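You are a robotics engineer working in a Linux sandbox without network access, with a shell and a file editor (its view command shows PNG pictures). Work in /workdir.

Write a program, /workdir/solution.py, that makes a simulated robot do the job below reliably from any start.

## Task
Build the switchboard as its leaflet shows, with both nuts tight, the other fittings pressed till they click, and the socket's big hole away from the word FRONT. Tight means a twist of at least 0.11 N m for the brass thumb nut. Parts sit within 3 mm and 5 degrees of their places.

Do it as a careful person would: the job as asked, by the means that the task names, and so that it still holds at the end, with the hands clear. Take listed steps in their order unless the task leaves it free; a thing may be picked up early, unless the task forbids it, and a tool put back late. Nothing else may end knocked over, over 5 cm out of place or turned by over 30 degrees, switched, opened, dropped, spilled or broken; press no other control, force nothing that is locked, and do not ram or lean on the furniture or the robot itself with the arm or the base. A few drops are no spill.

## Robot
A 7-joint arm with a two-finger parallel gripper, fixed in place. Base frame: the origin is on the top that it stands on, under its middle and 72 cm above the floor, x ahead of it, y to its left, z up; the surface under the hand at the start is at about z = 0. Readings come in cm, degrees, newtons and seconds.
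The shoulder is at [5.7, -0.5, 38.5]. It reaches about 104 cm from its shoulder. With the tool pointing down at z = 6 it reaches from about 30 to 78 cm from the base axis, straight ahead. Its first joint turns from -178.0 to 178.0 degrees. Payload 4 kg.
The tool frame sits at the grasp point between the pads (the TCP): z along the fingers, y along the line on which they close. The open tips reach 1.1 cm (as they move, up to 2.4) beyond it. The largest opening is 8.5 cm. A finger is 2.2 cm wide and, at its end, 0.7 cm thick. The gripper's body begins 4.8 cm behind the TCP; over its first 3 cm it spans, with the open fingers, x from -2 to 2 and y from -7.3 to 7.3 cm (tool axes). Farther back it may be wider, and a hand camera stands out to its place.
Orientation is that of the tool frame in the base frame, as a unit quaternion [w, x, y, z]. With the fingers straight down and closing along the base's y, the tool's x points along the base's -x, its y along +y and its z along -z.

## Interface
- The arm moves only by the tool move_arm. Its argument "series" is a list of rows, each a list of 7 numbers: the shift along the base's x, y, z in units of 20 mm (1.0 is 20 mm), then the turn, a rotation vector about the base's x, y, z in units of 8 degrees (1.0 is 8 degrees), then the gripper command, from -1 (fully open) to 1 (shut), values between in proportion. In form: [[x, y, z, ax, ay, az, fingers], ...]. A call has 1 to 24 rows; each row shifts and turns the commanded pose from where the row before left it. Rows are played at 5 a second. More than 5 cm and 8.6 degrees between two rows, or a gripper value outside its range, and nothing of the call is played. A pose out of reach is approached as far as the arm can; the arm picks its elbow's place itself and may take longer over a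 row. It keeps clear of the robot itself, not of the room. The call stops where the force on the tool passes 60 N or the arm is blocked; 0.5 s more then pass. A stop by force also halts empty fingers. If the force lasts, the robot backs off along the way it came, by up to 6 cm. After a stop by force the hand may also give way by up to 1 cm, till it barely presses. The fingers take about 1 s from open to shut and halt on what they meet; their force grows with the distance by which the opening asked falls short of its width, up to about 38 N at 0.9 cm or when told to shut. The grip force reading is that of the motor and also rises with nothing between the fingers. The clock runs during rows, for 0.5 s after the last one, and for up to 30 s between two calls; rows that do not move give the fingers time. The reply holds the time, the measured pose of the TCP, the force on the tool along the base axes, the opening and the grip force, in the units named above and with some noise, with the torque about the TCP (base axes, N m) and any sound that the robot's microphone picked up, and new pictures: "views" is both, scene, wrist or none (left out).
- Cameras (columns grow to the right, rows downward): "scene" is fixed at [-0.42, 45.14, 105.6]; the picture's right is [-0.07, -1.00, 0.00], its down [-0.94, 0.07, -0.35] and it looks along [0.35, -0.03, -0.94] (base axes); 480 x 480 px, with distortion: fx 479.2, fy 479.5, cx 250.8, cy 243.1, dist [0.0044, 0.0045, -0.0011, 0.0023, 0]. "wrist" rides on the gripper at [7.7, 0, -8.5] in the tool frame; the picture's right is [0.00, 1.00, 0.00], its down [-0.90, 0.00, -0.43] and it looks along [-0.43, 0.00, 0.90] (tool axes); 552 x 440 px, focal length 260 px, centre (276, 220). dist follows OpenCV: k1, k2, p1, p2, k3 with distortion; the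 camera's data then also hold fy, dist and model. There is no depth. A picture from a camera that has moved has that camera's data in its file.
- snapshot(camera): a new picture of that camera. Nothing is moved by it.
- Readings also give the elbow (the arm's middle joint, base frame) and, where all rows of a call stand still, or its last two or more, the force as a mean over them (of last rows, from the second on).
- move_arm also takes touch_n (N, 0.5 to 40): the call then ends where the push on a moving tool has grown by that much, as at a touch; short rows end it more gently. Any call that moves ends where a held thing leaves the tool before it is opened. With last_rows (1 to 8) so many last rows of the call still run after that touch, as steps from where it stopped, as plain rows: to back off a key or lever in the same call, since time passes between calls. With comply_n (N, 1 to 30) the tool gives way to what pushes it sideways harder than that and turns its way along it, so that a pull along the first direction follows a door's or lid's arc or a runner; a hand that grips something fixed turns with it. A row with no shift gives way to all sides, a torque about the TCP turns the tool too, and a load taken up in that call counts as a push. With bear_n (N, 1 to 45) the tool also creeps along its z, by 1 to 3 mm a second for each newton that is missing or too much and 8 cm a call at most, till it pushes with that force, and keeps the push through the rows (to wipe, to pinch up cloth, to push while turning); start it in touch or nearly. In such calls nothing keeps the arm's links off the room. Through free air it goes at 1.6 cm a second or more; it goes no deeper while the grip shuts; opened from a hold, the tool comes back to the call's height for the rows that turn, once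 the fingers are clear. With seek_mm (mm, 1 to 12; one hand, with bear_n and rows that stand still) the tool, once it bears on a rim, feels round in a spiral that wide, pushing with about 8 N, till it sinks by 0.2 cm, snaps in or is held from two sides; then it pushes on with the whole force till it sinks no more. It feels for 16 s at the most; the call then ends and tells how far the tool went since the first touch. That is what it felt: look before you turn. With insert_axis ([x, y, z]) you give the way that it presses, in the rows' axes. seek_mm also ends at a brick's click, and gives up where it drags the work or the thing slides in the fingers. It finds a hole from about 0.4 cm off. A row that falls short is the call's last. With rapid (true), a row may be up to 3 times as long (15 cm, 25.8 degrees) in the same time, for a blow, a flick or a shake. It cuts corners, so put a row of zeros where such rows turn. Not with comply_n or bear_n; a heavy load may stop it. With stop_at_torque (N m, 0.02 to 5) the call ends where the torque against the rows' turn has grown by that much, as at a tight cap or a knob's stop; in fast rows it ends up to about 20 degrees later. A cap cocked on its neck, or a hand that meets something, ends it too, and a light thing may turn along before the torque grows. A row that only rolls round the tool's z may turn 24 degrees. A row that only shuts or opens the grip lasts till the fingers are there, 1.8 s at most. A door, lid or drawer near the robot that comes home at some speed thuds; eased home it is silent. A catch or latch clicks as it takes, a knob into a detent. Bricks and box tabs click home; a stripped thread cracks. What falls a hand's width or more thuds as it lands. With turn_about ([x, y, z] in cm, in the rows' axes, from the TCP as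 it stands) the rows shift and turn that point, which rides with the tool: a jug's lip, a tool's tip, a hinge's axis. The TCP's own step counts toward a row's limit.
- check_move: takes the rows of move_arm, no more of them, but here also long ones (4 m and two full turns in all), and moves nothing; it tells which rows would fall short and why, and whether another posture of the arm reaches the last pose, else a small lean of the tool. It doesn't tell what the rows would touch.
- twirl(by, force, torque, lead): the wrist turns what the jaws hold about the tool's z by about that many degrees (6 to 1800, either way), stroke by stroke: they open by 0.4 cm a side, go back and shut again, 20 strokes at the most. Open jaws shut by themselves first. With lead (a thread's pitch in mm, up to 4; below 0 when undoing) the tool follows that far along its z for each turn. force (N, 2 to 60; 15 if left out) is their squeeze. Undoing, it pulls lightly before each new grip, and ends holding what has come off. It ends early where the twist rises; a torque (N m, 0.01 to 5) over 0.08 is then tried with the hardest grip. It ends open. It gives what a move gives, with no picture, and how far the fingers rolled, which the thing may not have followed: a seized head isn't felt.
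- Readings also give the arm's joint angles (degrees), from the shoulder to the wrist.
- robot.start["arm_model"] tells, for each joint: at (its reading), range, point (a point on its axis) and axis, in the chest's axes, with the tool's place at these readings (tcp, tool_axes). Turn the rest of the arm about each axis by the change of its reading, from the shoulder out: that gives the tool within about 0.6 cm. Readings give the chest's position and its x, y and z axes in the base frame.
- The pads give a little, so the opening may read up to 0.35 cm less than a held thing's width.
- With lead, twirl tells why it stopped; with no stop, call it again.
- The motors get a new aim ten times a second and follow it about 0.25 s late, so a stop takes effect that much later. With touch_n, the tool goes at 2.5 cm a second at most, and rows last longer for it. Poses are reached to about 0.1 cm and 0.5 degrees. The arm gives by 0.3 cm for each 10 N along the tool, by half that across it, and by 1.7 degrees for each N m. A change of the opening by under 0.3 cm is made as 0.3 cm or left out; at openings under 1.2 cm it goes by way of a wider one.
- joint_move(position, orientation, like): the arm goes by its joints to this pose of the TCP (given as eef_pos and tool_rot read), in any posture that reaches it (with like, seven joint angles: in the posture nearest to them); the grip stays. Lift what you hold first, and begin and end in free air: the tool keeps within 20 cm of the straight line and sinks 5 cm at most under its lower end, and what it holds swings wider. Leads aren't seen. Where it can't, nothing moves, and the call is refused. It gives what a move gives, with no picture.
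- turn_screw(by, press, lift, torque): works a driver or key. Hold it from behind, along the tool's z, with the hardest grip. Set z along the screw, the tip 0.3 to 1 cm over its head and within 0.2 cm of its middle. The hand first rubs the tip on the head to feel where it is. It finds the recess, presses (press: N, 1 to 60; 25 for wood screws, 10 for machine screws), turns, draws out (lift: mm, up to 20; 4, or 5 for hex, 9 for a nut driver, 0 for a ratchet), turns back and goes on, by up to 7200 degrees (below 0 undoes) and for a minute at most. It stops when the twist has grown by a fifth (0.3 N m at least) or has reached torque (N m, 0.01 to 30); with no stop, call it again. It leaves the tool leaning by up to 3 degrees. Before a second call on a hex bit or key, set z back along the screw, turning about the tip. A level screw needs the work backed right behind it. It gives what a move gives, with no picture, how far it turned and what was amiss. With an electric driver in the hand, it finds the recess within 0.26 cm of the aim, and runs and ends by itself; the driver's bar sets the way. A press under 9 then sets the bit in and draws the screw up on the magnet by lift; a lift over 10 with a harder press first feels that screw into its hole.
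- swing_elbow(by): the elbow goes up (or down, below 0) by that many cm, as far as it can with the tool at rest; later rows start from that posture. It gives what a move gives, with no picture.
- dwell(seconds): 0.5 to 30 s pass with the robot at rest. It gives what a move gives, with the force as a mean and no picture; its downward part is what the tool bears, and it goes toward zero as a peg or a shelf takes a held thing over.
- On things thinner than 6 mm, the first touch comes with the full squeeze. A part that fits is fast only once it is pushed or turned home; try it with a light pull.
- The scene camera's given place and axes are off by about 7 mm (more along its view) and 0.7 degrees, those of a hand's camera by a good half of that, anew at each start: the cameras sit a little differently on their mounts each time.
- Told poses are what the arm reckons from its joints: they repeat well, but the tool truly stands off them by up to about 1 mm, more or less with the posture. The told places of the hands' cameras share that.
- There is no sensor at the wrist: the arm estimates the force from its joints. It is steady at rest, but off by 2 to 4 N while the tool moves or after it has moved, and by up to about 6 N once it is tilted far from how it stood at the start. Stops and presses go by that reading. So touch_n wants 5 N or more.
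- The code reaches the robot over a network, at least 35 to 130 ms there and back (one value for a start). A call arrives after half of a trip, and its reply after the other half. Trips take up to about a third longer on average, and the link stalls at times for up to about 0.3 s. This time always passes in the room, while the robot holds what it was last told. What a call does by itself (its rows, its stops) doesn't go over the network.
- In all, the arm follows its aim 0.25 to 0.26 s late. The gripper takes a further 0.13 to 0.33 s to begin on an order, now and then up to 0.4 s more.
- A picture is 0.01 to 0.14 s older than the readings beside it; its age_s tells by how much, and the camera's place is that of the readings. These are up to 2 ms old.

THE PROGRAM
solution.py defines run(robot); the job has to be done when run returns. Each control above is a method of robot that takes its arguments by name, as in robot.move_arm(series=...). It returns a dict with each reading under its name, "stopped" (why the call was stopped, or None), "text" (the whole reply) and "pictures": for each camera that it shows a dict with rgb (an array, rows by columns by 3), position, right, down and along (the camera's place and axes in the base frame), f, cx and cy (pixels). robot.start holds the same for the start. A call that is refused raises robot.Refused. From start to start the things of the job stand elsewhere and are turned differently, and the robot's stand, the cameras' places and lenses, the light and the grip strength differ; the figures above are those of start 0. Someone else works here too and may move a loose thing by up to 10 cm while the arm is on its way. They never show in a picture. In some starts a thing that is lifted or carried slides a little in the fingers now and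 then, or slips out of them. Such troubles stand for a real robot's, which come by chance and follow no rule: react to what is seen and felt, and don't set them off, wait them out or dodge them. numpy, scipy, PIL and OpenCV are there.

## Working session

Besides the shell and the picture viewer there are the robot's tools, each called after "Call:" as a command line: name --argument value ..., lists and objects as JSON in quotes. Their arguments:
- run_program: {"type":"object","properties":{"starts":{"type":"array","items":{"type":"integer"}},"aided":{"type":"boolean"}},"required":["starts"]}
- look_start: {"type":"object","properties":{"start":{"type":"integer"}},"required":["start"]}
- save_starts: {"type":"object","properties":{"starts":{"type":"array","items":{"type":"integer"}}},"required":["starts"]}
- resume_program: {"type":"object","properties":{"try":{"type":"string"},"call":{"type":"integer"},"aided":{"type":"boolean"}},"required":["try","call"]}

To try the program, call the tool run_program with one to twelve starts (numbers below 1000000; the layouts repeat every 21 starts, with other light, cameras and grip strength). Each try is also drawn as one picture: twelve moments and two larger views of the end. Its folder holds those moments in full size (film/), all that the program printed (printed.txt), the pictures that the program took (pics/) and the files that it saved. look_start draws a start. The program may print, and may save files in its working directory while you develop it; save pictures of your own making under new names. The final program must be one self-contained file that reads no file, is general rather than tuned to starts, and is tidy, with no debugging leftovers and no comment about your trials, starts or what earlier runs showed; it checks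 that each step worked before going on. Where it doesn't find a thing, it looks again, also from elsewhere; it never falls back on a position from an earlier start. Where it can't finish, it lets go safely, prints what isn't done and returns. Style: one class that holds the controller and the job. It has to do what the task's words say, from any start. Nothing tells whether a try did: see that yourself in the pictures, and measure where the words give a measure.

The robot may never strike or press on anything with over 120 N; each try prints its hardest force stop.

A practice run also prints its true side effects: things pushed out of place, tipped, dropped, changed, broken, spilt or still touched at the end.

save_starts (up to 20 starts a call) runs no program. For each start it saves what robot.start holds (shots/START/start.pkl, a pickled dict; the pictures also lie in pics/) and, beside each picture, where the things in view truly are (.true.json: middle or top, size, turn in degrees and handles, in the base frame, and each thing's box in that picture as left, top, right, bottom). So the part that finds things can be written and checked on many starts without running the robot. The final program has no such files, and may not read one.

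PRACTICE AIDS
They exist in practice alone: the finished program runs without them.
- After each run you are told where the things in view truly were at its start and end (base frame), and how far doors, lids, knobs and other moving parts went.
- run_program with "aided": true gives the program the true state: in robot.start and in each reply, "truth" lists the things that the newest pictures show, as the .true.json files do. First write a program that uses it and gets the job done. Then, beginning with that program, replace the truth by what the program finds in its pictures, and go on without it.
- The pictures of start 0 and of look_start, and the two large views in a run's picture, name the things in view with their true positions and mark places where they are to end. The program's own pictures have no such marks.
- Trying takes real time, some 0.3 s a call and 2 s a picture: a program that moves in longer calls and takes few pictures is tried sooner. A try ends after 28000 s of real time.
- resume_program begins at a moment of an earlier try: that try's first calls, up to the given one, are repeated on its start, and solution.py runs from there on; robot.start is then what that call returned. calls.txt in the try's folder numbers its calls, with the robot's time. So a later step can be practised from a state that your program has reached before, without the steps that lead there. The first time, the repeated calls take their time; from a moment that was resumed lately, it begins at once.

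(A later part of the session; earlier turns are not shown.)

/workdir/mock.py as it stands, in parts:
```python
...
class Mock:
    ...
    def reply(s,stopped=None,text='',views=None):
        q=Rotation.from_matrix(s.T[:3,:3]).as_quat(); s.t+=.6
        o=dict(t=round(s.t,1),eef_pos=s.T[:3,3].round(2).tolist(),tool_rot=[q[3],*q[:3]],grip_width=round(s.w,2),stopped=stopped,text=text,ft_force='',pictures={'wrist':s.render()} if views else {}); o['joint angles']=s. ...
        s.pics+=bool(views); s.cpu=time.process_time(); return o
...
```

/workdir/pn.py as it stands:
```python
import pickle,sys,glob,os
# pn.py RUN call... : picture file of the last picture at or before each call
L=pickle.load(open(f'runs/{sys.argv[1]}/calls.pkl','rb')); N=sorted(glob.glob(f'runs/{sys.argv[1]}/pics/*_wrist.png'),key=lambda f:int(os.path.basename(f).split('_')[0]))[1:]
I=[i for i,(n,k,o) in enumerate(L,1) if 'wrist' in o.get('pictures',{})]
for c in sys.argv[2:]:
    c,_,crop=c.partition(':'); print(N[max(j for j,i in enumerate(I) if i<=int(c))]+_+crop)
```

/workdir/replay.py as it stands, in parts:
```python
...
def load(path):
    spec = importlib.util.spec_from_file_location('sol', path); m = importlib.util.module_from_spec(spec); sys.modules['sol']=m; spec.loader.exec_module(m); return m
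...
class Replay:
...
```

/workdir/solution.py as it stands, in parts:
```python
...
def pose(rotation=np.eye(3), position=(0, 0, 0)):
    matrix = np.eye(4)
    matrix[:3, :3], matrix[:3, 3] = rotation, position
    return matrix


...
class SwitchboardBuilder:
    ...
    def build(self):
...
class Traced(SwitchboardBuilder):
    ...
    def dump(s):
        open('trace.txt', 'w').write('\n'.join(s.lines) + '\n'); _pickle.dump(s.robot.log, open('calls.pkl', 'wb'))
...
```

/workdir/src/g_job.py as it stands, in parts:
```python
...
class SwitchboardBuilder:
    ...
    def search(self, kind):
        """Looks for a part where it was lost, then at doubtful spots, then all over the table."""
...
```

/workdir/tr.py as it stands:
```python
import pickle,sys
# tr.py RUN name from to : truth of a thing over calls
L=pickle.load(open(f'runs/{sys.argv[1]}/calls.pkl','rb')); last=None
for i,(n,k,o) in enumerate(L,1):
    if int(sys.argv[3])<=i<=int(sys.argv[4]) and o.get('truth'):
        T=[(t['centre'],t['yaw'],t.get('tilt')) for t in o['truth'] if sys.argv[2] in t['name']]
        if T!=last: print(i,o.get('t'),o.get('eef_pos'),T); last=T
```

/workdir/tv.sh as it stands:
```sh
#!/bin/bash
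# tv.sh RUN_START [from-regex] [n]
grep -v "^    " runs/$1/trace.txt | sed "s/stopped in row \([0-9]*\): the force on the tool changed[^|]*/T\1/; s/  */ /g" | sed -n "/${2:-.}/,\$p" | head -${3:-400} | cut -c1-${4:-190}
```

```bash
cd /workdir && python3 tr.py 029_start98 "red ind" 312 336; python3 tr.py 029_start98 "rocker" 312 320; python3 pn.py 029_start98 317 336 339; grep -n "#31[6-9]\|#32[0-1]" runs/029_start98/trace.txt | cut -c1-260; ./tv.sh 029_start98 "=== ('rocker', -4.7" 60 200
```

```text
312 978.0 [6.49, 34.77, 9.64] [([6.1, 35.0, 1.9], 160.0, 0)]
314 982.6 [6.56, 34.82, 4.75] [([6.2, 35.1, 1.9], 160.0, 0)]
315 983.8 [6.47, 34.82, 8.04] [([6.1, 35.1, 5.2], 160.0, 0)]
317 988.4 [26.27, 36.36, 14.3] [([26.3, 36.9, 11.5], 91.0, 0)]
318 990.5 [26.31, 36.32, 12.52] [([26.4, 36.8, 9.7], 91.0, 0)]
319 991.7 [26.37, 35.9, 11.17] [([26.4, 36.4, 9.3], 91.0, 21)]
320 992.9 [26.33, 35.84, 10.98] [([26.4, 36.3, 9.2], 91.0, 26)]
321 998.4 [26.4, 35.59, 10.21] [([26.5, 36.0, 8.5], 92.0, 26)]
322 1000.0 [26.4, 35.58, 10.21] [([26.3, 35.8, 8.1], 97.0, 37)]
323 1001.4 [26.38, 35.65, 15.77] [([26.3, 35.6, 7.9], 99.0, 45)]
325 1006.7 [26.31, 36.68, 10.19] [([26.4, 33.6, 7.5], -53.0, 106)]
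326 1009.5 [26.32, 36.68, 10.18] [([26.4, 33.6, 7.5], -52.0, 106)]
312 978.0 [6.49, 34.77, 9.64] [([26.1, 48.2, 6.2], -89.0, 0), ([26.1, 45.9, 6.2], 91.0, 0), ([26.1, 43.5, 6.1], 91.0, 0)]
318 990.5 [26.31, 36.32, 12.52] [([26.1, 48.2, 6.1], -89.0, 0), ([26.1, 45.9, 6.1], 91.0, 0), ([26.1, 43.5, 6.1], 91.0, 0)]
319 991.7 [26.37, 35.9, 11.17] [([26.1, 48.2, 6.2], -89.0, 0), ([26.1, 45.9, 6.2], 91.0, 0), ([26.1, 43.5, 6.1], 91.0, 0)]
320 992.9 [26.33, 35.84, 10.98] [([26.1, 48.2, 6.2], -89.0, 0), ([26.1, 45.9, 6.2], 91.0, 0), ([26.1, 43.6, 6.1], 91.0, 0)]
runs/029_start98/pics/355_wrist.png
runs/029_start98/pics/375_wrist.png
runs/029_start98/pics/378_wrist.png
323:#317 t988 travel() -> True P[26.29 36.39 14.25][ 0.  0. 30.] q[ 88  43  42 113 -43  42  71] 
324:#317 t988 measure_hold(pic) -> True [0.53 0.11 4.74] rot[-0.42  0.04 -0.  ] indicator[26.35 36.87 11.42] y-88.8 up1.00 ag0.77 tr1.51
325:#317 t988 follow_assembly([1]) -> True base[26.28 39.05  3.7 ] y-89.4 up1.00 ag0.64 tr1.14 grid[26.25 39.08  6.  ] y-89.0 up1.00 ag0.56 tr1.40
326:#319 t992 settle(P[26.19 36.22 11.49][-0.  0. 30.]) -> None err[ 0.18 -0.32 -0.32][-0.22 -0.29 -0.2 ]
327:  #320 move_ {'touch_n': 7} z10.98 F[-0.5, 1.0, 0.3] w4.48 stopped in row 3: the force on the tool changed by as much as was asked; 's line, as far along as the tool got
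328:  #321 move_ {'seek_mm': 4} z10.21 F[-0.8, -0.1, 1.5] w4.48 the tool went since the first touch: [0.05, -0.25, -0.75] | stopped in row 3: it sank and bears again, or is held from two sides; the commanded pose is now the measured one
329:#321 t998 insert() -> True left[ 0.21 -0.63  1.27]
===== ('rocker', -4.7) t=789.9
#229 t790 plan_grasp() -> grasp[ 71. 34. 3. 18. -16. -131.] fin0 p-24 sk0 w4.5 c129 
#231 t797 travel() -> True P[12.19 40.9 9.18][ 19. -15. -127.] q[ 41 52 -37 130 -40 -12 -82] 
#231 t797 recognise() -> rocker[10.03 44.78 1.1 ] y-60.2 up0.05 ag0.93 tr1.52 
#231 t797 plan_grasp() -> grasp[ 71. 34. 3. 18. -16. -131.] fin0 p-24 sk0 w4.5 c124 
 #234 move_ {'touch_n': 10} z2.71 F[-0.4, -0.1, 0.6] w6.08 
#236 t804 take() -> True w4.48 [-2.52 0. 3.03] rot[51.05 0. -0. ]
#236 t804 plan_set_down(-4.7) -> P[ 7.46 64.47 3.62][63. 7. 96.] 
#239 t814 travel() -> True P[ 7.46 64.47 6.12][63. 7. 96.] q[ 39 108 -88 58 40 59 88] 
 #240 move_ {'touch_n': 7} z3.69 F[2.3, 0.4, 3.6] w4.48 
#242 t819 plan_grasp() -> grasp[90. 65. 5. -0. 0. 70.] fin1 p0 sk0 w4.5 c4 
 #243 swing q[ 54 82 -16 58 -50 68 134]
#245 t829 travel() -> True P[ 6.33 64.88 11.65][-0. 0. 70.] q[ 97 63 19 57 -20 62 81] 
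#245 t829 recognise() -> rocker[ 6.19 64.95 1.91] y-20.1 up1.00 ag0.78 tr1.36 
#245 t829 plan_grasp() -> grasp[90. 65. 5. 0. -0. 70.] fin1 p0 sk0 w4.5 c2 
 #248 move_ {'touch_n': 10} z4.62 F[-0.2, -1.1, 0.6] w6.08 
#250 t836 take() -> True w4.52 [ 0.36 -0. 4.66] rot[ 0. -0. -0.]
#252 t841 travel() -> True P[26.19 43.48 14.16][-0. 0. 26.] q[ 86 46 33 100 -34 45 55] 
#252 t841 measure_hold(pic) -> True [0.48 0.09 4.76] rot[-0.39 0.13 -0. ] rocker[26.31 43.92 11.32] y-88.6 up1.00 ag0.88 tr1.36
#252 t841 follow_assembly([1]) -> True base[26.25 39.48 3.7 ] y-89.4 up1.00 ag0.46 tr1.14 grid[26.23 39.1 6. ] y-89.0 up1.00 ag0.88 tr1.40
#254 t844 settle(P[26.06 43.35 11.51][-0. 0. 25.]) -> None err[-0.08 0.05 -0.01][ 0.07 -0.19 -0.19]
 #255 move_ {'touch_n': 7} z9.0 F[-0.7, -1.6, 4.4] w4.52 
#255 t847 insert() -> True left[-0.02 0.01 0.04]
 #256 move_ {'touch_n': 20} z8.89 F[-0.1, -1.8, 0.6] w4.48 heard: snap | T8
#258 t852 press_home() -> True 
#258 t852 complete(rocker, -4.7) -> None 
===== ('regulator', -1.175) t=852.5
#258 t852 plan_grasp() -> grasp[ 75. 72. 5. -7. -14. -27.] fin1 p16 sk0 w4.5 c7 
 #259 swing q[ 76 43 16 99 -16 41 40]
#261 t858 travel() -> True P[28.81 74.68 11.59][ -7. -14. -28.] q[ 84 74 32 35 -26 60 -19] 
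#261 t858 recognise() -> regulator[30.7 76.75 2.35] y48.3 up1.00 ag0.64 tr1.14 
#261 t858 plan_grasp() -> grasp[ 75. 72. 5. -7. -14. -27.] fin1 p16 sk0 w4.5 c6 
 #264 move_ {'touch_n': 10} z4.92 F[-0.4, 0.9, -0.2] w6.08 
#266 t866 take() -> True w4.48 [-0.55 -0. 4.95] rot[15.79 0. -0. ]
#268 t871 travel() -> True P[26.23 39.44 14.41][ 9. -13. 34.] q[ 52 35 -6 121 -27 12 60] 
#268 t871 measure_hold(pic) -> True [-0.6 0.12 5.04] rot[14.55 0.08 -0. ] regulator[26.37 40.12 11.83] y-89.4 up1.00 ag0.63 tr1.14
#268 t871 follow_assembly([1]) -> True base[26.24 39.3 3.7 ] y-89.3 up1.00 ag0.58 tr1.14 grid[26.24 39.16 6. ] y-89.0 up1.00 ag0.91 tr1.40
#270 t875 settle(P[26.11 39.63 11.78][ 8. -12. 34.]) -> None err[ 0. 0.04 -0.03][-0.17 0.16 0.06]
 #271 move_ {'touch_n': 7} z10.56 F[-0.2, -1.4, -1.1] w4.48 T7
 #272 move_ {'seek_mm': 4} z9.27 F[-1.7, -0.8, 2.5] w4.48 the tool went since the first touch: [0.03, -0.4, 0.0] | stopped in row 3: it sank and bears again, or is held from two sides; the commanded p
#272 t894 insert() -> True left[ 0.06 -0.32 0.04]
 #273 move_ {'touch_n': 20} z9.14 F[-1.6, -0.8, -0.6] w4.48 heard: snap | T8
#275 t899 press_home() -> True 
#275 t899 complete(regulator, -1.175) -> None 
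===== ('indicator', 2.35) t=898.6
#275 t899 plan_grasp() -> grasp[ 10. 36. 3. 11. 12. -43.] fin0 p-16 sk0 w4.5 c125 
#277 t904 travel() -> True P[35.51 10.04 9.26][ 11. 12. -41.] q[ 26 46 26 122 -47 40 5] 
#277 t904 recognise() -> indicator[32.49 11.99 1.09] y-33.1 up0.05 ag0.83 tr1.42 
#277 t904 plan_grasp() -> grasp[ 10. 36. 3. 11. 12. -44.] fin0 p-16 sk0 w4.5 c122 
 #280 move_ {'touch_n': 10} z2.51 F[-0.6, 1.1, 0.7] w6.08 
#282 t912 take() -> True w4.52 [-3.01 0. 2.46] rot[54.17 -0. -0. ]
#282 t912 plan_set_down(2.35) -> P[13.09 30.14 3.64][ -27. 66. -158.] 
 #285 swing q[ 18 21 11 106 -5 54 -37]
#285 t920 unwind() -> True q[ 18 21 11 106 -5 54 -37]
#288 t929 travel() -> True P[13.09 30.14 6.14][ -27. 66. -158.] q[ 110 84 22 72 4 92 -155] c161 max[122 98 54 123 53 105 135] end[ 122 98 53 67 -23 96 -132] room-1@34/35 elbow[-16. 35. 33.]
 #289 move_ {'touch_n': 7} z3.83 F[-0.1, -0.1, 1.4] w4.52 T7
#291 t934 plan_grasp() -> grasp[ 81. 34. 5. -5. 6. -141.] fin1 p8 sk0 w4.5 c7 
#293 t939 travel() -> True P[12.98 30.34 11.71][ -5. 6. -142.] q[ 92 37 14 126 -8 24 -132] 
#293 t939 recognise() -> indicator[13.8 28.93 1.1 ] y121.5 up0.05 ag0.74 tr1.29 
#293 t939 plan_grasp() -> grasp[ 93. 45. 3. -16. 29. 29.] fin0 p-33 sk0 w4.5 c122 
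```

```bash
cd /workdir && cat cs.py; for r in runs/028_* runs/029_*; do awk -v r=$r '/^=====/{k=$2 $3} /settle\(/{s=$0} /insert\(\)/{print r, k, $0, "||", substr(s, index(s,"err"))}' $r/trace.txt; done | sed 's/runs\///; s/  */ /g' > v/ins.txt; python3 - <<'E'
import re,collections
import numpy as np
rows=[]
for l in open('/workdir/v/ins.txt'):
    m=re.search(r"^(\S+) \('(\w+)',(\S+)\).*-> (\w+) left\[([^\]]*)\].*err\[([^\]]*)\]",l)
    if not m: print(l); continue
    left=np.array(m[5].split(),float); err=np.array(m[6].split(),float)
    rows.append((m[1],m[2],m[3],m[4],left,err))
for r in rows:
    if r[1] in('nut',): continue
    if abs(r[4][2])>.3 or np.abs(r[4][:2]).max()>.15 or np.abs(r[5]).max()>.12: print(*r)
print(len(rows))
E
```

```text
import glob, re, sys, collections
C = collections.defaultdict(collections.Counter)
for f in sorted(sum([glob.glob(f'/workdir/runs/{p}*/trace.txt') for p in sys.argv[1:]], [])):
    for sec in open(f).read().split('===== ')[1:]:
        kind = sec.split("'")[1]
        if kind in ('nut', 'grid'): continue
        ev = []
        for l in sec.split('\n'):
            if 'seek_mm' in l: ev.append('seek')
            if 'insert() -> False' in l: ev.append('out')
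            if 'insert() -> True' in l and float(l.replace(']', ' ').split()[-1]) > .6: ev.append('high')
            q = re.search(r"'touch_n': (\d+)", l)
            if q and int(q.group(1)) in (20, 28, 30, 40, 45) and 'snap' not in l and 'pop' not in l: ev.append(q.group(1))
            if 'heard' in l and ('snap' in l or 'pop' in l): ev.append((q.group(1) if q else '') + ('S' * l.count('snap')) + ('P' * l.count('pop')))
        C[kind][' '.join(ev)] += 1
for k, c in C.items(): print(k, dict(c))
028_start64 indicator 2.35 True [-0.04  0.05  0.17] [ 0.    0.13 -0.01]
028_start65 cover 0 True [-0.04  0.17  0.08] [-0.04 -0.01 -0.  ]
028_start66 rocker -7.050000000000001 True [ 0.03 -0.    0.36] [ 0.02 -0.    0.  ]
028_start67 socket 5.875 True [ 0.03 -0.01  0.68] [0.02 0.04 0.01]
028_start67 charger 9.4 True [-0.18  0.21  0.15] [ 0.07  0.03 -0.06]
028_start67 cover 0 True [0.05 0.01 0.41] [ 0.03 -0.02  0.01]
028_start69 rocker -9.4 True [ 0.07 -0.38  0.04] [-0.01 -0.05  0.02]
028_start69 rocker -7.050000000000001 True [ 0.03 -0.19  0.07] [-0.03 -0.01 -0.05]
028_start75 rocker -7.050000000000001 True [ 0.02 -0.16  0.07] [ 0.01 -0.03 -0.01]
028_start75 indicator 2.35 True [0.03 0.08 0.35] [ 0.07 -0.01  0.06]
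028_start75 cover 0 True [-0.04 -0.02  0.33] [ 0.02 -0.07  0.06]
029_start97 terminal 0 True [-0.03 -0.01  0.06] [ 0.02 -0.02 -0.15]
029_start97 grid 0 True [ 0.03 -0.02  0.56] [ 0.05 -0.04 -0.  ]
029_start98 rocker -9.4 True [-0.08 -0.2   0.03] [-0.    0.07 -0.04]
029_start98 regulator -1.175 True [ 0.06 -0.32  0.04] [ 0.    0.04 -0.03]
029_start98 indicator 2.35 True [ 0.21 -0.63  1.27] [ 0.18 -0.32 -0.32]
309
```

View /workdir/runs/029_start98/pics/355_wrist.png

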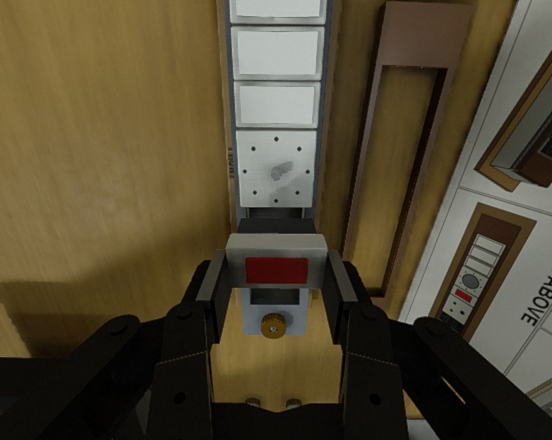

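```bash
cd /workdir && cat tracer.py replay.py upto.py st.py ed.py; cat h12.py | head -60
```

```text
# ----- development tracing (not part of the final program)
import pickle as _pickle, time as _time, traceback as _tb
np.set_printoptions(precision=2, suppress=True, linewidth=200)
_STD = ('t:', 'eef_pos', 'tool_rot', 'ft_force', 'mean force', 'moment', 'grip_width', 'finger_force', 'joint', 'elbow', 'chest', 'truth')
def _d(v):
    if isinstance(v, SimpleNamespace) and hasattr(v, 'kind'):
        R = v.pose[:3, :3]
        return f"{v.kind}{middle_of(v)} y{bearing(R[:, 0]) if abs(R[2, 2]) > .7 else bearing(R[:, 2]):.1f} up{R[2, 2]:.2f} ag{v.agreement:.2f} tr{v.trust:.2f}"
    if isinstance(v, SimpleNamespace) and hasattr(v, 'skew'):
        return f"grasp{polar(v.tool[None])[0].round(0)} fin{int(v.final)} p{v.pitch} sk{v.skew} w{v.width:.1f} c{v.cost:.0f}"
    if isinstance(v, np.ndarray) and v.shape == (4, 4): return f"P{v[:3, 3]}{polar(v[None])[0, 3:].round(0)}"
    if isinstance(v, SimpleNamespace): return 'pic'
    if isinstance(v, list): return f'[{len(v)}]'
    return str(v)
class _Robot:
    def __init__(s, robot, out):
        s.r, s.start, s.Refused, s.n, s.out, s.log = robot, robot.start, robot.Refused, 0, out, []
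    def __getattr__(s, name):
        def f(**k):
            o = getattr(s.r, name)(**k); s.n += 1
            s.log.append((name, k, {a: ({c: {d: e for d, e in p.items() if d != 'rgb'} for c, p in b.items()} if a == 'pictures' else b) for a, b in o.items()}))
            extra = ' | '.join(l for l in o['text'].split('\n') if not l.startswith(_STD))
            if name == 'check_move':
                if 'every row' not in extra: s.out(f'  #{s.n} check {extra[:230]}')
            elif name == 'swing_elbow': s.out(f"  #{s.n} swing q{np.round(o['joint angles']).astype(int)}")
            elif extra or set(k) - {'series', 'views'}:
                s.out(f"  #{s.n} {name[:5]} {dict((a, b) for a, b in k.items() if a in ('touch_n', 'seek_mm'))} z{o['eef_pos'][2]} F{o['ft_force']} w{o['grip_width']} {extra.replace('the commanded pose now lies on the row', '')[:200]}")
            return o
        return f
class Traced(SwitchboardBuilder):
    def __init__(s, robot):
        s.lines = []; s.depth = 0
        super().__init__(_Robot(robot, s.say))
    def say(s, text): s.lines.append(text)
    def dump(s):
        open('trace.txt', 'w').write('\n'.join(s.lines) + '\n'); _pickle.dump(s.robot.log, open('calls.pkl', 'wb'))
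def _wrap(name, extra=None):
    inner = getattr(SwitchboardBuilder, name)
    def f(s, *a, **k):
        if name == 'plan_grasp' and s.held: return inner(s, *a, **k)
        if name == 'complete': s.say(f'===== {a} t={s.reply["t"]}')
        try: r = inner(s, *a, **k)
        except RuntimeError as e:
            if not hasattr(e, 'told'): s.say(f'!! #{s.robot.n} t{s.reply["t"]:.0f} {name}: {e}'); e.told = 1
            raise
        s.say(f'#{s.robot.n} t{s.reply["t"]:.0f} {name}({", ".join(map(_d, a)) if name not in ("plan_grasp", "take", "insert", "press_home", "recognise", "travel") else ""}) -> {_d(r)} {extra(s, *a) if extra else ""}')
        if name == 'complete': s.dump()
        return r
    setattr(Traced, name, f)
def _hold(s, *a):
    h = s.grasp.hold; return f'{h[:3, 3]} rot{np.degrees(h[:3, 2] * [1, 1, 0])}'
for _n, _e in dict(complete=None, plan_grasp=None, recognise=None, take=lambda s, *a: f"w{s.reply['grip_width']} " + (_hold(s) if s.held else ''),
                   plan_set_down=None, search=None, find_assembly=None, tighten=None, press_home=None,
                   settle=lambda s, g: f'err{(s.tool - g)[:3, 3]}{turn_between(g, s.tool)}',
                   insert=lambda s, k, seat: f'left{(s.tool - seat)[:3, 3]}', press=None,
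                   measure_hold=lambda s, *a: _hold(s) + f' {_d(s.held)}',
                   follow_assembly=lambda s, *a: _d(s.base) + (' ' + _d(s.grid) if s.grid else ''),
                   calibrate=lambda s, *a: f'{s.lens[:3, 3]} {turn_between(np.eye(4), s.lens)}',
                   take_stock=lambda s, *a: '\n    ' + '\n    '.join([_d(p) for p in s.loose] + ['hint ' + _d(p) for p in s.hints[:6]])).items():
    _wrap(_n, _e)
ATTEMPTS = 5
def run(robot):
    b = Traced(robot); _pickle.dump(robot.start, open('start.pkl', 'wb'))
    b.steps = [s for s in b.steps if not ONLY or s[0] in ONLY]
    if ONLY:
        b.missing = lambda kind: sum(st[0] in family_of(kind) for st in b.steps + [s for s in LEAFLET if s[0] not in ONLY]) - sum(p.kind in family_of(kind) for p in b.loose)
    try: b.build()
    except Exception: print(_tb.format_exc()[-1500:]); b.say(_tb.format_exc())
    print('t', b.reply['t'], 'calls', b.robot.n); b.dump()
_pc, _why = posture_cost, []
def posture_cost(joints, path, distances):
    c = _pc(joints, path, distances)
    if c >= 50:
        A, P = postures(joints, path); E = np.array([P[:, 2] + (P[:, 4] - P[:, 2]) * k for k in (0, .25, .5)]); r = np.minimum(room_at(E, distances, []), E[..., 2]).min(0) - 6
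        _why.append(f'c{c:.0f} max{np.abs(A).max(0).astype(int)} end{A[-1].astype(int)} room{r.min():.0f}@{r.argmin()}/{len(r)} elbow{P[r.argmin(), 2].round()}')
    return c
SwitchboardBuilder.routes.__globals__['posture_cost'] = posture_cost
def _tr(s, *a):
    r = f"{_d(a[0])} q{np.round(s.reply['joint angles']).astype(int)} {_why[0] if _why else ''}"; _why.clear(); return r
_wrap('travel', _tr); _wrap('unwind', lambda s: f"q{np.round(s.reply['joint angles']).astype(int)}")
"""replay.py SOLFILE RUN...: replays logged runs, and saves the state at each measure_hold into RUN/holds.pkl"""
import sys, pickle, glob, json, copy, re, os, importlib.util, numpy as np, cv2
def load(path):
    spec = importlib.util.spec_from_file_location('sol', path); m = importlib.util.module_from_spec(spec); sys.modules['sol']=m; spec.loader.exec_module(m); return m
class Done(BaseException): pass
class Refused(Exception): pass
def pic(run, name):
    j = json.load(open(f'{run}/pics/{name}.json')); return j, cv2.imread(f'{run}/pics/{name}.png')[..., ::-1].copy()
class Replay:
    Refused = Refused
    def __init__(s, run):
        s.log = pickle.load(open(run + '/calls.pkl', 'rb')); s.n = 0; s.run = run
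        s.names = [os.path.basename(f)[:-4] for f in sorted(glob.glob(run + '/pics/*_wrist.png'), key=lambda f: int(os.path.basename(f).split('_')[0]))][1:]
        st = run.split('start')[-1]
        s.start = pickle.load(open(f'{run}/start.pkl' if os.path.exists(f'{run}/start.pkl') else f'shots/{st}/start.pkl', 'rb'))
    def __getattr__(s, name):
        def f(**k):
            if s.n >= len(s.log): raise Done
            nm, kk, o = s.log[s.n]; s.n += 1
            if nm != name: print('diverged at', s.n, nm, name); raise Done
            if 'wrist' in o.get('pictures', {}):
                s.last = s.names.pop(0); o['pictures']['wrist']['rgb'] = pic(s.run, s.last)[1]
            return o
        return f
if __name__ == '__main__':
    m = load(sys.argv[1])
    for run in sys.argv[2:]:
        r = Replay(run); out = []
        class B(m.SwitchboardBuilder):
            def measure_hold(s, picture):
                d = dict(run=run, name=r.last, shot=picture.shot, tool=s.tool, opening=s.reply['grip_width'], lens=s.lens, wood=s.wood, kind=s.held.kind,
                         prior=s.grasp.hold.copy(), width=s.grasp.width, truth=s.reply.get('truth'), base=s.base.pose.copy(), step=s.steps[0])
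                ok = super().measure_hold(picture); d['post'] = s.grasp.hold.copy(); out.append(d); return ok
            def recognise(s, part):
                seen = super().recognise(part)
                if seen:
                    P = s.picture(); recs.append(dict(run=run, name=r.last, shot=P.shot, tool=s.tool, opening=s.reply['grip_width'], lens=s.lens, wood=s.wood, kind=seen.kind, pose=seen.pose.copy(), truth=s.reply.get('truth')))
                return seen
        recs = []
        try: B(r).build()
        except Done: pass
        pickle.dump(out, open(run + '/holds.pkl', 'wb')); pickle.dump(recs, open(run + '/recs.pkl', 'wb')); print(run, len(out), r.n, len(r.log))
"""upto.py RUN call: replays a run with its own solution up to a call, pickles the builder's state into v/state_RUN_call.pkl"""
import sys, pickle
from replay import *
run, n = 'runs/' + sys.argv[1], int(sys.argv[2])
m = load(run + '/solution.py'); r = Replay(run); r.log = r.log[:n]
b = m.SwitchboardBuilder(r)
try: b.build()
except Done: pass
S = dict(b.__dict__); S.pop('robot'); pickle.dump(S, open(f'v/state_{sys.argv[1]}_{n}.pkl', 'wb')); print(r.n)
import pickle, numpy as np, cv2
from replay import load
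m = load('/workdir/solution.py'); globals().update({k: v for k, v in m.__dict__.items() if not k.startswith('__')}); _d = m._d; D = m._d
def state(name):
    b = m.SwitchboardBuilder.__new__(m.SwitchboardBuilder); b.__dict__.update(pickle.load(open(f'/workdir/v/state_{name}.pkl', 'rb'))); return b
def sub(f,a,b,n=1):
    s=open(f).read(); assert s.count(a)>=1,(f,a); open(f,'w').write(s.replace(a,b) if n==0 else s.replace(a,b,n))
def between(f,a,b,new):
    s=open(f).read(); i=s.index(a); j=s.index(b,i); open(f,'w').write(s[:i]+new+s[j:])
a,b,c,d,e,f,g=['/workdir/src/'+n for n in 'a_geometry.py b_shapes.py c_robot.py d_vision.py e_search.py f_plan.py g_job.py'.split()]
t,m='/workdir/tracer.py','/workdir/mock.py'
from h10 import *
S = with_carriers(); R = {}
G = pickle.load(open(f'v/h11c.pkl', 'rb')); first = np.array([d['nth'] <= 1 for d in S])
for side, sl, q, lng in m.product((.1, .2, .3, .45), (.22, .35, .5), (0,), (0, 1)):
        GG = [g[::3] if lng and d['kind'] in m.LONG else g for d, g in zip(S, G)]
        rows = np.array([g[(g[:, 4] + q * g[:, 5] - side * abs(g[:, 6]) - np.maximum(-.6 * g[:, 8], sl * g[:, 8]) - .5 * abs(g[:, 9])).argmax(), :4] for g in GG])
        x = rows[:, 0] - np.array([d['ce'][0] for d in S]); ok = ~np.isnan(x)
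        print(side, sl, q, lng, 'x rms %.3f 97%% %.2f max %.2f late %.2f' % (np.sqrt((x[ok & first] ** 2).mean()), np.percentile(abs(x[ok & first]), 97), abs(x[ok & first]).max(), abs(x[ok & ~first]).max()), 'z rms %.3f max %.2f' % (np.sqrt((rows[:, 2] ** 2).mean()), abs(rows[:, 2]).max()), [(S[i]['run'][6:] + '_' + S[i]['name'][:3] + S[i]['kind'][:3], float(x[i].round(2))) for i in np.flatnonzero(abs(x) > .23)][:4])
```

```bash
cd /workdir && cat mock.py mocks.sh fin.py build.py
```

```text
from kin import *
import json
ONLY=[]
exec(open('/workdir/tracer.py').read())
MEAN={c:LOOKS[LOOKS[:,0]==c][0,2:5] for c in range(ANY)}; MEAN[ANY]=np.array([.1,-.03,-.1])
def rgb_of(t): g=t[0]; return np.clip(np.exp([g+t[1],g,g-t[2]])-6,0,255)
def ik(q,G):
    for it in range(6):
        T,J,_=fk(q); er=err(T,G)
        if norm(er)<2e-3: break
        dq=np.degrees(J.T@np.linalg.solve(J@J.T+2e-5*np.eye(6),er)); q=q+dq*min(1,15/np.abs(dq).max())
    return q
class Mock:
    Refused=ZeroDivisionError
    def __init__(s,st,events=()):
        f,s.lens,s.wood,good=pickle.load(open(f'v/fit{st}.pkl','rb')); s.L=pickle.load(open(f,'rb')); s.things=truth(s.L)
        s.T=tool_of(s.L[0]); s.cmd=s.T.copy(); s.w=OPEN; s.t=0; s.held=None; s.start=s.L[0]; s.base=[t for t in s.things if t.kind=='base'][0]
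        s.pics=0; s.cpu=time.process_time(); s.comp=0; s.events=list(events); s.rng=np.random.default_rng(1); s.lifts=0; s.warn=[]; s.q=np.array(s.L[0]['joint angles']); s.refusals=0; s.swings=0
    def render(s):
        k=1.5; cam=s.T@pose(np.array([[0,1,0],[-.9023,0,-.4311],[-.4311,0,.9023]]).T,CAMERA)
        P=SimpleNamespace(inverse=inv(cam@s.lens),focal=260*k,centre=np.array([276,220])*k-.5); H,W=int(440*k),int(552*k)
        im=np.tile(rgb_of(s.wood).astype(np.float32),(H,W,1)); zb=np.zeros((H,W),np.float32)
        extra=new_thing('nut',s.base.pose); extra.shape=build_shape([block(.3,.8,1.2,1.2,DARK,x,-3.4) for x in np.linspace(-1.2,1.2,6)])
        for t in s.things+[extra]:
            sh=t.shape; C=apply(P.inverse@t.pose,sh.corners); px=project(P,apply(t.pose,sh.corners)); N=sh.normals@(P.inverse@t.pose)[:3,:3].T; Nw=sh.normals@t.pose[:3,:3].T
            for i in range(len(N)):
                a,b=sh.face_start[i:i+2]; d=N[i]@C[a]
                if d>=0 or C[a:b,2].min()<1: continue
                lo=np.clip(np.floor(px[a:b].min(0)).astype(int),0,[W,H]); hi=np.clip(np.ceil(px[a:b].max(0)).astype(int)+1,0,[W,H])
                if (hi<=lo).any(): continue
                m=cv2.fillConvexPoly(np.zeros((hi-lo)[::-1],np.uint8),subpixels(px[a:b]-lo),255,cv2.LINE_8,4)>127
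                iz=(N[i,0]*(np.arange(lo[0],hi[0])-P.centre[0])/P.focal+(N[i,1]*(np.arange(lo[1],hi[1])-P.centre[1])/P.focal)[:,None]+N[i,2])/d*(1+1e-4*sh.face_owner[i])
                sl=np.s_[lo[1]:hi[1],lo[0]:hi[0]]; m&=iz>zb[sl]; zb[sl][m]=iz[m]
                im[sl][m]=rgb_of(s.wood+MEAN[sh.colours[sh.face_owner[i]]]+[.1+.45*(Nw[i,2]-1)+.12*Nw[i,0]+.06*Nw[i,1]-.3*(t.kind=='base' and sh.face_owner[i]==1),0,0])
        im=cv2.resize(cv2.GaussianBlur(im,(0,0),.8),(552,440),interpolation=cv2.INTER_AREA)
        return dict(rgb=np.clip(im,0,255).astype(np.uint8),position=cam[:3,3],right=cam[:3,0],down=cam[:3,1],along=cam[:3,2],f=260,cx=276,cy=220)
    def reply(s,stopped=None,text='',views=None):
        q=Rotation.from_matrix(s.T[:3,:3]).as_quat(); s.t+=.6
        o=dict(t=round(s.t,1),eef_pos=s.T[:3,3].round(2).tolist(),tool_rot=[q[3],*q[:3]],grip_width=round(s.w,2),stopped=stopped,text=text,ft_force='',pictures={'wrist':s.render()} if views else {}); o['joint angles']=s.q.round(1).tolist(); o['elbow']=fk(s.q)[2][3]
        s.pics+=bool(views); s.cpu=time.process_time(); return o
    def tick(s): d=time.process_time()-s.cpu; s.t+=d; s.comp+=d
    def step(s,T,r): return pose(turn(np.array(r[3:6])*8)@T[:3,:3],T[:3,3]+np.array(r[:3])*2)
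    def arm(s,q,A,B):
        n=1+int(max(np.array(difference(A,B))/(5,9))); r=turn_between(A,B); Q=[]
        for k in range(1,n+1):
            G=pose(turn(r*k/n)@A[:3,:3],A[:3,3]+(B-A)[:3,3]*k/n); q=ik(q,G); Q.append(q)
        P=fk(q)[2][None,1:]
        bad=(np.abs(Q)>(175,126,175,145,175,117,175)).any() or not 24.3<norm(B[:3,3]-HAND*B[:3,2]-SHOULDER)<73.3
        hb=hand_balls(s.w); sr=lambda B:(stand_room(apply(B,hb[:,:3]))-hb[:,3]).min(); body=sr(B)<min(-.1,sr(A)-.02) or stand_room(P[-1,2])<6
        return Q[-1],'joint at its end' if bad else 'body' if body else ''
    def check_move(s,series):
        s.tick(); T=s.cmd; q=s.q; why=''; assert len(series)<=24
        for r in series: B=s.step(T,r); q,w=s.arm(q,T,B); why=why or w; T=B
        s.cpu=time.process_time(); s.refusals+=bool(why); return dict(text='falls short '+why if why else 'every row is in reach')
    def swing_elbow(s,by):
        s.tick(); s.t+=.7; s.swings+=1
        for _ in range(150):
            P,A,E=links(s.q); J=np.c_[np.cross(A,E[:3,3]-P)/100,A].T; n=np.linalg.svd(J)[2][-1]; g=np.cross(A[:2],P[2]-P[:2])[:,2]@n[:2]
            if abs(g)<2 : break
            s.q=ik(s.q+np.sign(g)*n,s.T)
        return s.reply()
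    def support(s,t):
        loc=inv(s.base.pose)@t.pose
        if abs(loc[1,3])<3 and abs(loc[0,3])<14:
            near=min(np.hypot(loc[0,3]-x,loc[1,3]) for k,x in LEAFLET if k==t.kind)
            return (HANDLING[t.kind].seat if near<.22 else HANDLING[t.kind].mouth),near<.22
        return 0,False
    def settle(s,t):
        z,_=s.support(t)
        if z and _: x=min((x for k,x in LEAFLET if k==t.kind),key=lambda x:abs((inv(s.base.pose)@t.pose)[0,3]-x)); t.pose=s.base.pose@level(x,0,0,0 if t.pose[:3,0]@s.base.pose[:3,0]>0 else 180)
        if z: t.pose[2,3]=z; return
        best=max((resting(t.kind,r) for r,_ in rests_of(t.kind)),key=lambda R:R[2,:3]@t.pose[2,:3]); D=t.pose[:3,:3]@best[:3,:3].T
        t.pose=level(*middle_of(t)[:2],0,bearing(D[:,0]))@best
    def fingers(s,g):
        w=OPEN/2*(1-g)
        if s.held and w>s.w+.1: s.settle(s.held); s.held=None
        if s.held: return
        if w<s.w-.01:
            for t in s.things:
                if t.kind=='base' or norm(middle_of(t)-s.T[:3,3])>16 or getattr(t,'fast',0): continue
                G=np.array(list(product(np.linspace(-1.1,1.1,7),np.arange(-s.w/2,s.w/2,.02),tip_reach(2.5)-np.array([.1,.3,.6,1,2])))); loc=apply(inv(t.pose)@s.T,G)
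                hit=inside(loc,t.shape.low,t.shape.high) if t.kind not in ROUND else (norm(loc[:,:2],axis=1)<t.shape.size[0]/2)&(loc[:,2]>0)&(loc[:,2]<t.shape.size[2])
                if hit.any():
                    h=inv(s.T)@t.pose; ys=G[hit,1]; width=np.ptp(ys)+.02
                    if t.kind not in ROUND:
                        i=np.abs(h[1,:3]).argmax(); v=np.cross(h[:3,i]*np.sign(h[1,i]),Y); c=np.array([0,(ys.max()+ys.min())/2,tip_reach(width)-.5])
                        if norm(v)>.05: width=t.shape.size[i]
                        h=pose(position=c)@pose(turn(np.degrees(v)))@pose(position=-c)@h
                    h[1,3]-=(ys.max()+ys.min())/2; s.held,s.hold,s.w=t,h,width-.02; t.pose=s.T@h; s.lifts+=1; s.carry=0; return
        s.w=w
    def move_arm(s,series,views=None,touch_n=None,bear_n=None,**k):
        s.tick(); assert 1<=len(series)<=24; text=''; stopped=None
        for r in series:
            assert norm(r[:3])<=2.5 and norm(r[3:6])*8<=8.6 and -1<=r[6]<=1,r
            s.t+=max(.2,norm(r[:3])*2/2.5 if touch_n else 0)+(.6 if abs(OPEN/2*(1-r[6])-s.w)>.3 and not s.held and not any(r[:6]) else 0); B=s.step(s.cmd,r); s.q,w=s.arm(s.q,s.T,B); s.cmd=B; s.T=s.cmd.copy(); s.fingers(r[6])
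            if w: s.warn.append(w)
            if s.held:
                t=s.held; t.pose=s.T@s.hold; z,ok=s.support(t); pen=z-apply(t.pose,t.shape.corners)[:,2].min(); s.carry+=norm(r[:3])*2
                if ('slip',s.lifts) in s.events and s.carry>10:
                    t.pose=pose(Rotation.random(random_state=s.lifts).as_matrix() if t.kind not in LONG else t.pose[:3,:3],t.pose[:3,3]); s.settle(t); s.held=None; s.w=0; stopped='the held thing left the tool'; break
                if pen>0:
                    s.T[2,3]+=pen; t.pose=s.T@s.hold
                    if not touch_n and pen>.3: s.warn.append(f'pen {t.kind} {pen:.2f}')
                    if touch_n and pen*22>touch_n:
                        stopped='touch'; s.cmd=s.T.copy()
                        if touch_n>=20 and ok and not getattr(t,'fast',0): text='heard: snap'; t.fast=1
                        break
            if any(r[:6]):
                room=clearance(s.T[None],s.w,np.full((401,401,len(HEIGHTS)-1),99.,np.float32),[t for t in s.things if t is not s.held and t.pose[2,3]<3 and t.kind not in('base','grid','cover','terminal') and norm(middle_of(t)-s.T[:3,3])>4])[0]
                if room<-.2: s.warn.append(f'hit {s.T[:3,3]} {room:.1f}')
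        if views and ('move',s.pics) in s.events:
            t=min(s.things,key=lambda t:norm(middle_of(t)-s.T[:3,3]) if t is not s.held else 99); t.pose=level(*middle_of(t)[:2]+[-4,6],0,25)@level(*-middle_of(t)[:2])@t.pose; s.warn.append('moved '+t.kind)
        return s.reply(stopped,text,views)
    def twirl(s,**k):
        s.tick(); s.t+=160; t=min((t for t in s.things if t.kind=='nut'),key=lambda t:norm(t.pose[:3,3]-s.T[:3,3])); t.pose[2,3]=6.4; t.fast=1; s.T=shifted(s.T,-.45*Z); d=s.rng.uniform(-200,0)-s.q[4]-s.q[6]; path=np.array([s.T@level(0,0,0,-a) for a in np.linspace(0,d,30)]); s.cmd=s.T=path[-1]
        for G in path: s.q=ik(s.q,G)
        return {**s.reply('the twist at the wrist rose to the torque asked for'), 'fingers rolled': 2180}
    def joint_move(s,position,orientation,like): s.t+=4; s.warn.append('joint_move'); s.q=ik(ik(np.array(like),s.T),s.T); return s.reply()
ATTEMPTS=2
class Test(Traced):
    k=0
    def say(s,text): s.lines.append(text); s.out.write(text+'\n'); s.out.flush()
    def dump(s): pass
    def picture(s):
        s.k+=1
        if s.k<=8: return pic(s.robot.r.L[s.k],s.lens,s.wood)
        return super().picture()
    def update_map(s,pictures):
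        if not hasattr(s,'P0'): s.P0=pictures[:8]
        super().update_map(s.P0)
if __name__=='__main__':
  for a in sys.argv[1:]:
    st,*ev=a.split(','); m=Mock(st,[({'s':'slip','m':'move'}[e[0]],int(e[1:])) for e in ev]); b=Test(m); b.out=open(f'v/trace{st}.txt','w')
    try: b.build()
    except Exception: print(_tb.format_exc())
    pickle.dump(b.free,open(f'v/free{st}.pkl','wb'))
    print('==',a,f't {m.t:.0f} compute {m.comp:.0f} calls {b.robot.n} pics {m.pics} lifts {m.lifts} refusals {m.refusals} noway {sum("travel() -> False" in l for l in b.lines)} swings {m.swings}',m.warn[:6],[t.kind for t in m.things if t.kind not in('base','grid') and not getattr(t,'fast',0)],flush=True)
#!/bin/bash
# runs mocks two at a time
printf '%s\n' "$@" | xargs -P2 -I{} sh -c 'timeout 260 python3 mock.py {} 2>&1 | cut -c1-330 || echo "{} timeout"'
import pickle,sys
for r in sys.argv[1:]:
    L=pickle.load(open(f'runs/{r}/calls.pkl','rb')); T={}
    for n,k,o in L:
        for t in o.get('truth') or []: T[t['name']]=t
    print(r, ' '.join(f"{k[:6]}:{t['centre'][2]}" for k,t in T.items() if 1.5<t['centre'][2]<9.5))
"""python3 build.py [final | kinds...]"""
import os,sys
s=''.join(open('/workdir/src/'+f).read() for f in sorted(os.listdir('/workdir/src')) if f.endswith('.py'))
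if sys.argv[1:]!=['final']: s+=f'\nONLY = {sys.argv[1:]!r}\n'+open('/workdir/tracer.py').read()
open('/workdir/solution.py','w').write(s); compile(s,'solution.py','exec'); print(len(s.split('\n')),'lines')
```

```bash
cd /workdir && cat > fa.py <<'E'
"""saves the state at each follow_assembly into RUN/follows.pkl"""
import sys, pickle, copy
from replay import *
for run in sys.argv[1:]:
    m = load(run + '/solution.py'); r = Replay(run); out = []
    def flat(t): return t and (t.kind, t.pose.copy(), [flat(x) for x in t.riders])
    class B(m.SwitchboardBuilder):
        def follow_assembly(s, pictures):
            d = dict(run=run, name=r.last, n=r.n, pics=[(p.shot, p.tool, p.opening) for p in pictures], lens=s.lens, wood=s.wood, held=flat(s.held), base=flat(s.base), grid=flat(s.grid), truth=s.reply.get('truth'), step=s.steps[0])
            ok = super().follow_assembly(pictures); d['post'] = flat(s.base), flat(s.grid); out.append(d); return ok
    try: B(r).build()
    except Done: pass
    pickle.dump(out, open(run + '/follows.pkl', 'wb')); print(run, len(out), r.n, len(r.log), flush=True)
E
time (ls -d runs/029_* | xargs -P2 -n1 timeout 280 python3 fa.py) 2>&1 | tail -20
```

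```text
The switchboard is built.
runs/029_start75 16 384 384
Setback: the cover slipped out of the fingers.
The switchboard is built.
runs/029_start89 15 342 342
The switchboard is built.
runs/029_start91 14 335 335
The switchboard is built.
runs/029_start93 15 319 319
The switchboard is built.
runs/029_start95 15 351 351
The switchboard is built.
runs/029_start96 14 331 331
Setback: the grid does not go down.
Setback: the rocker slipped out of the fingers.
The switchboard is built.
runs/029_start97 18 382 382
Setback: the rocker slipped out of the fingers.
diverged at 335 check_move move_arm
runs/029_start98 11 335 484
real	8m32.951s
user	16m5.344s
sys	0m8.560s
```

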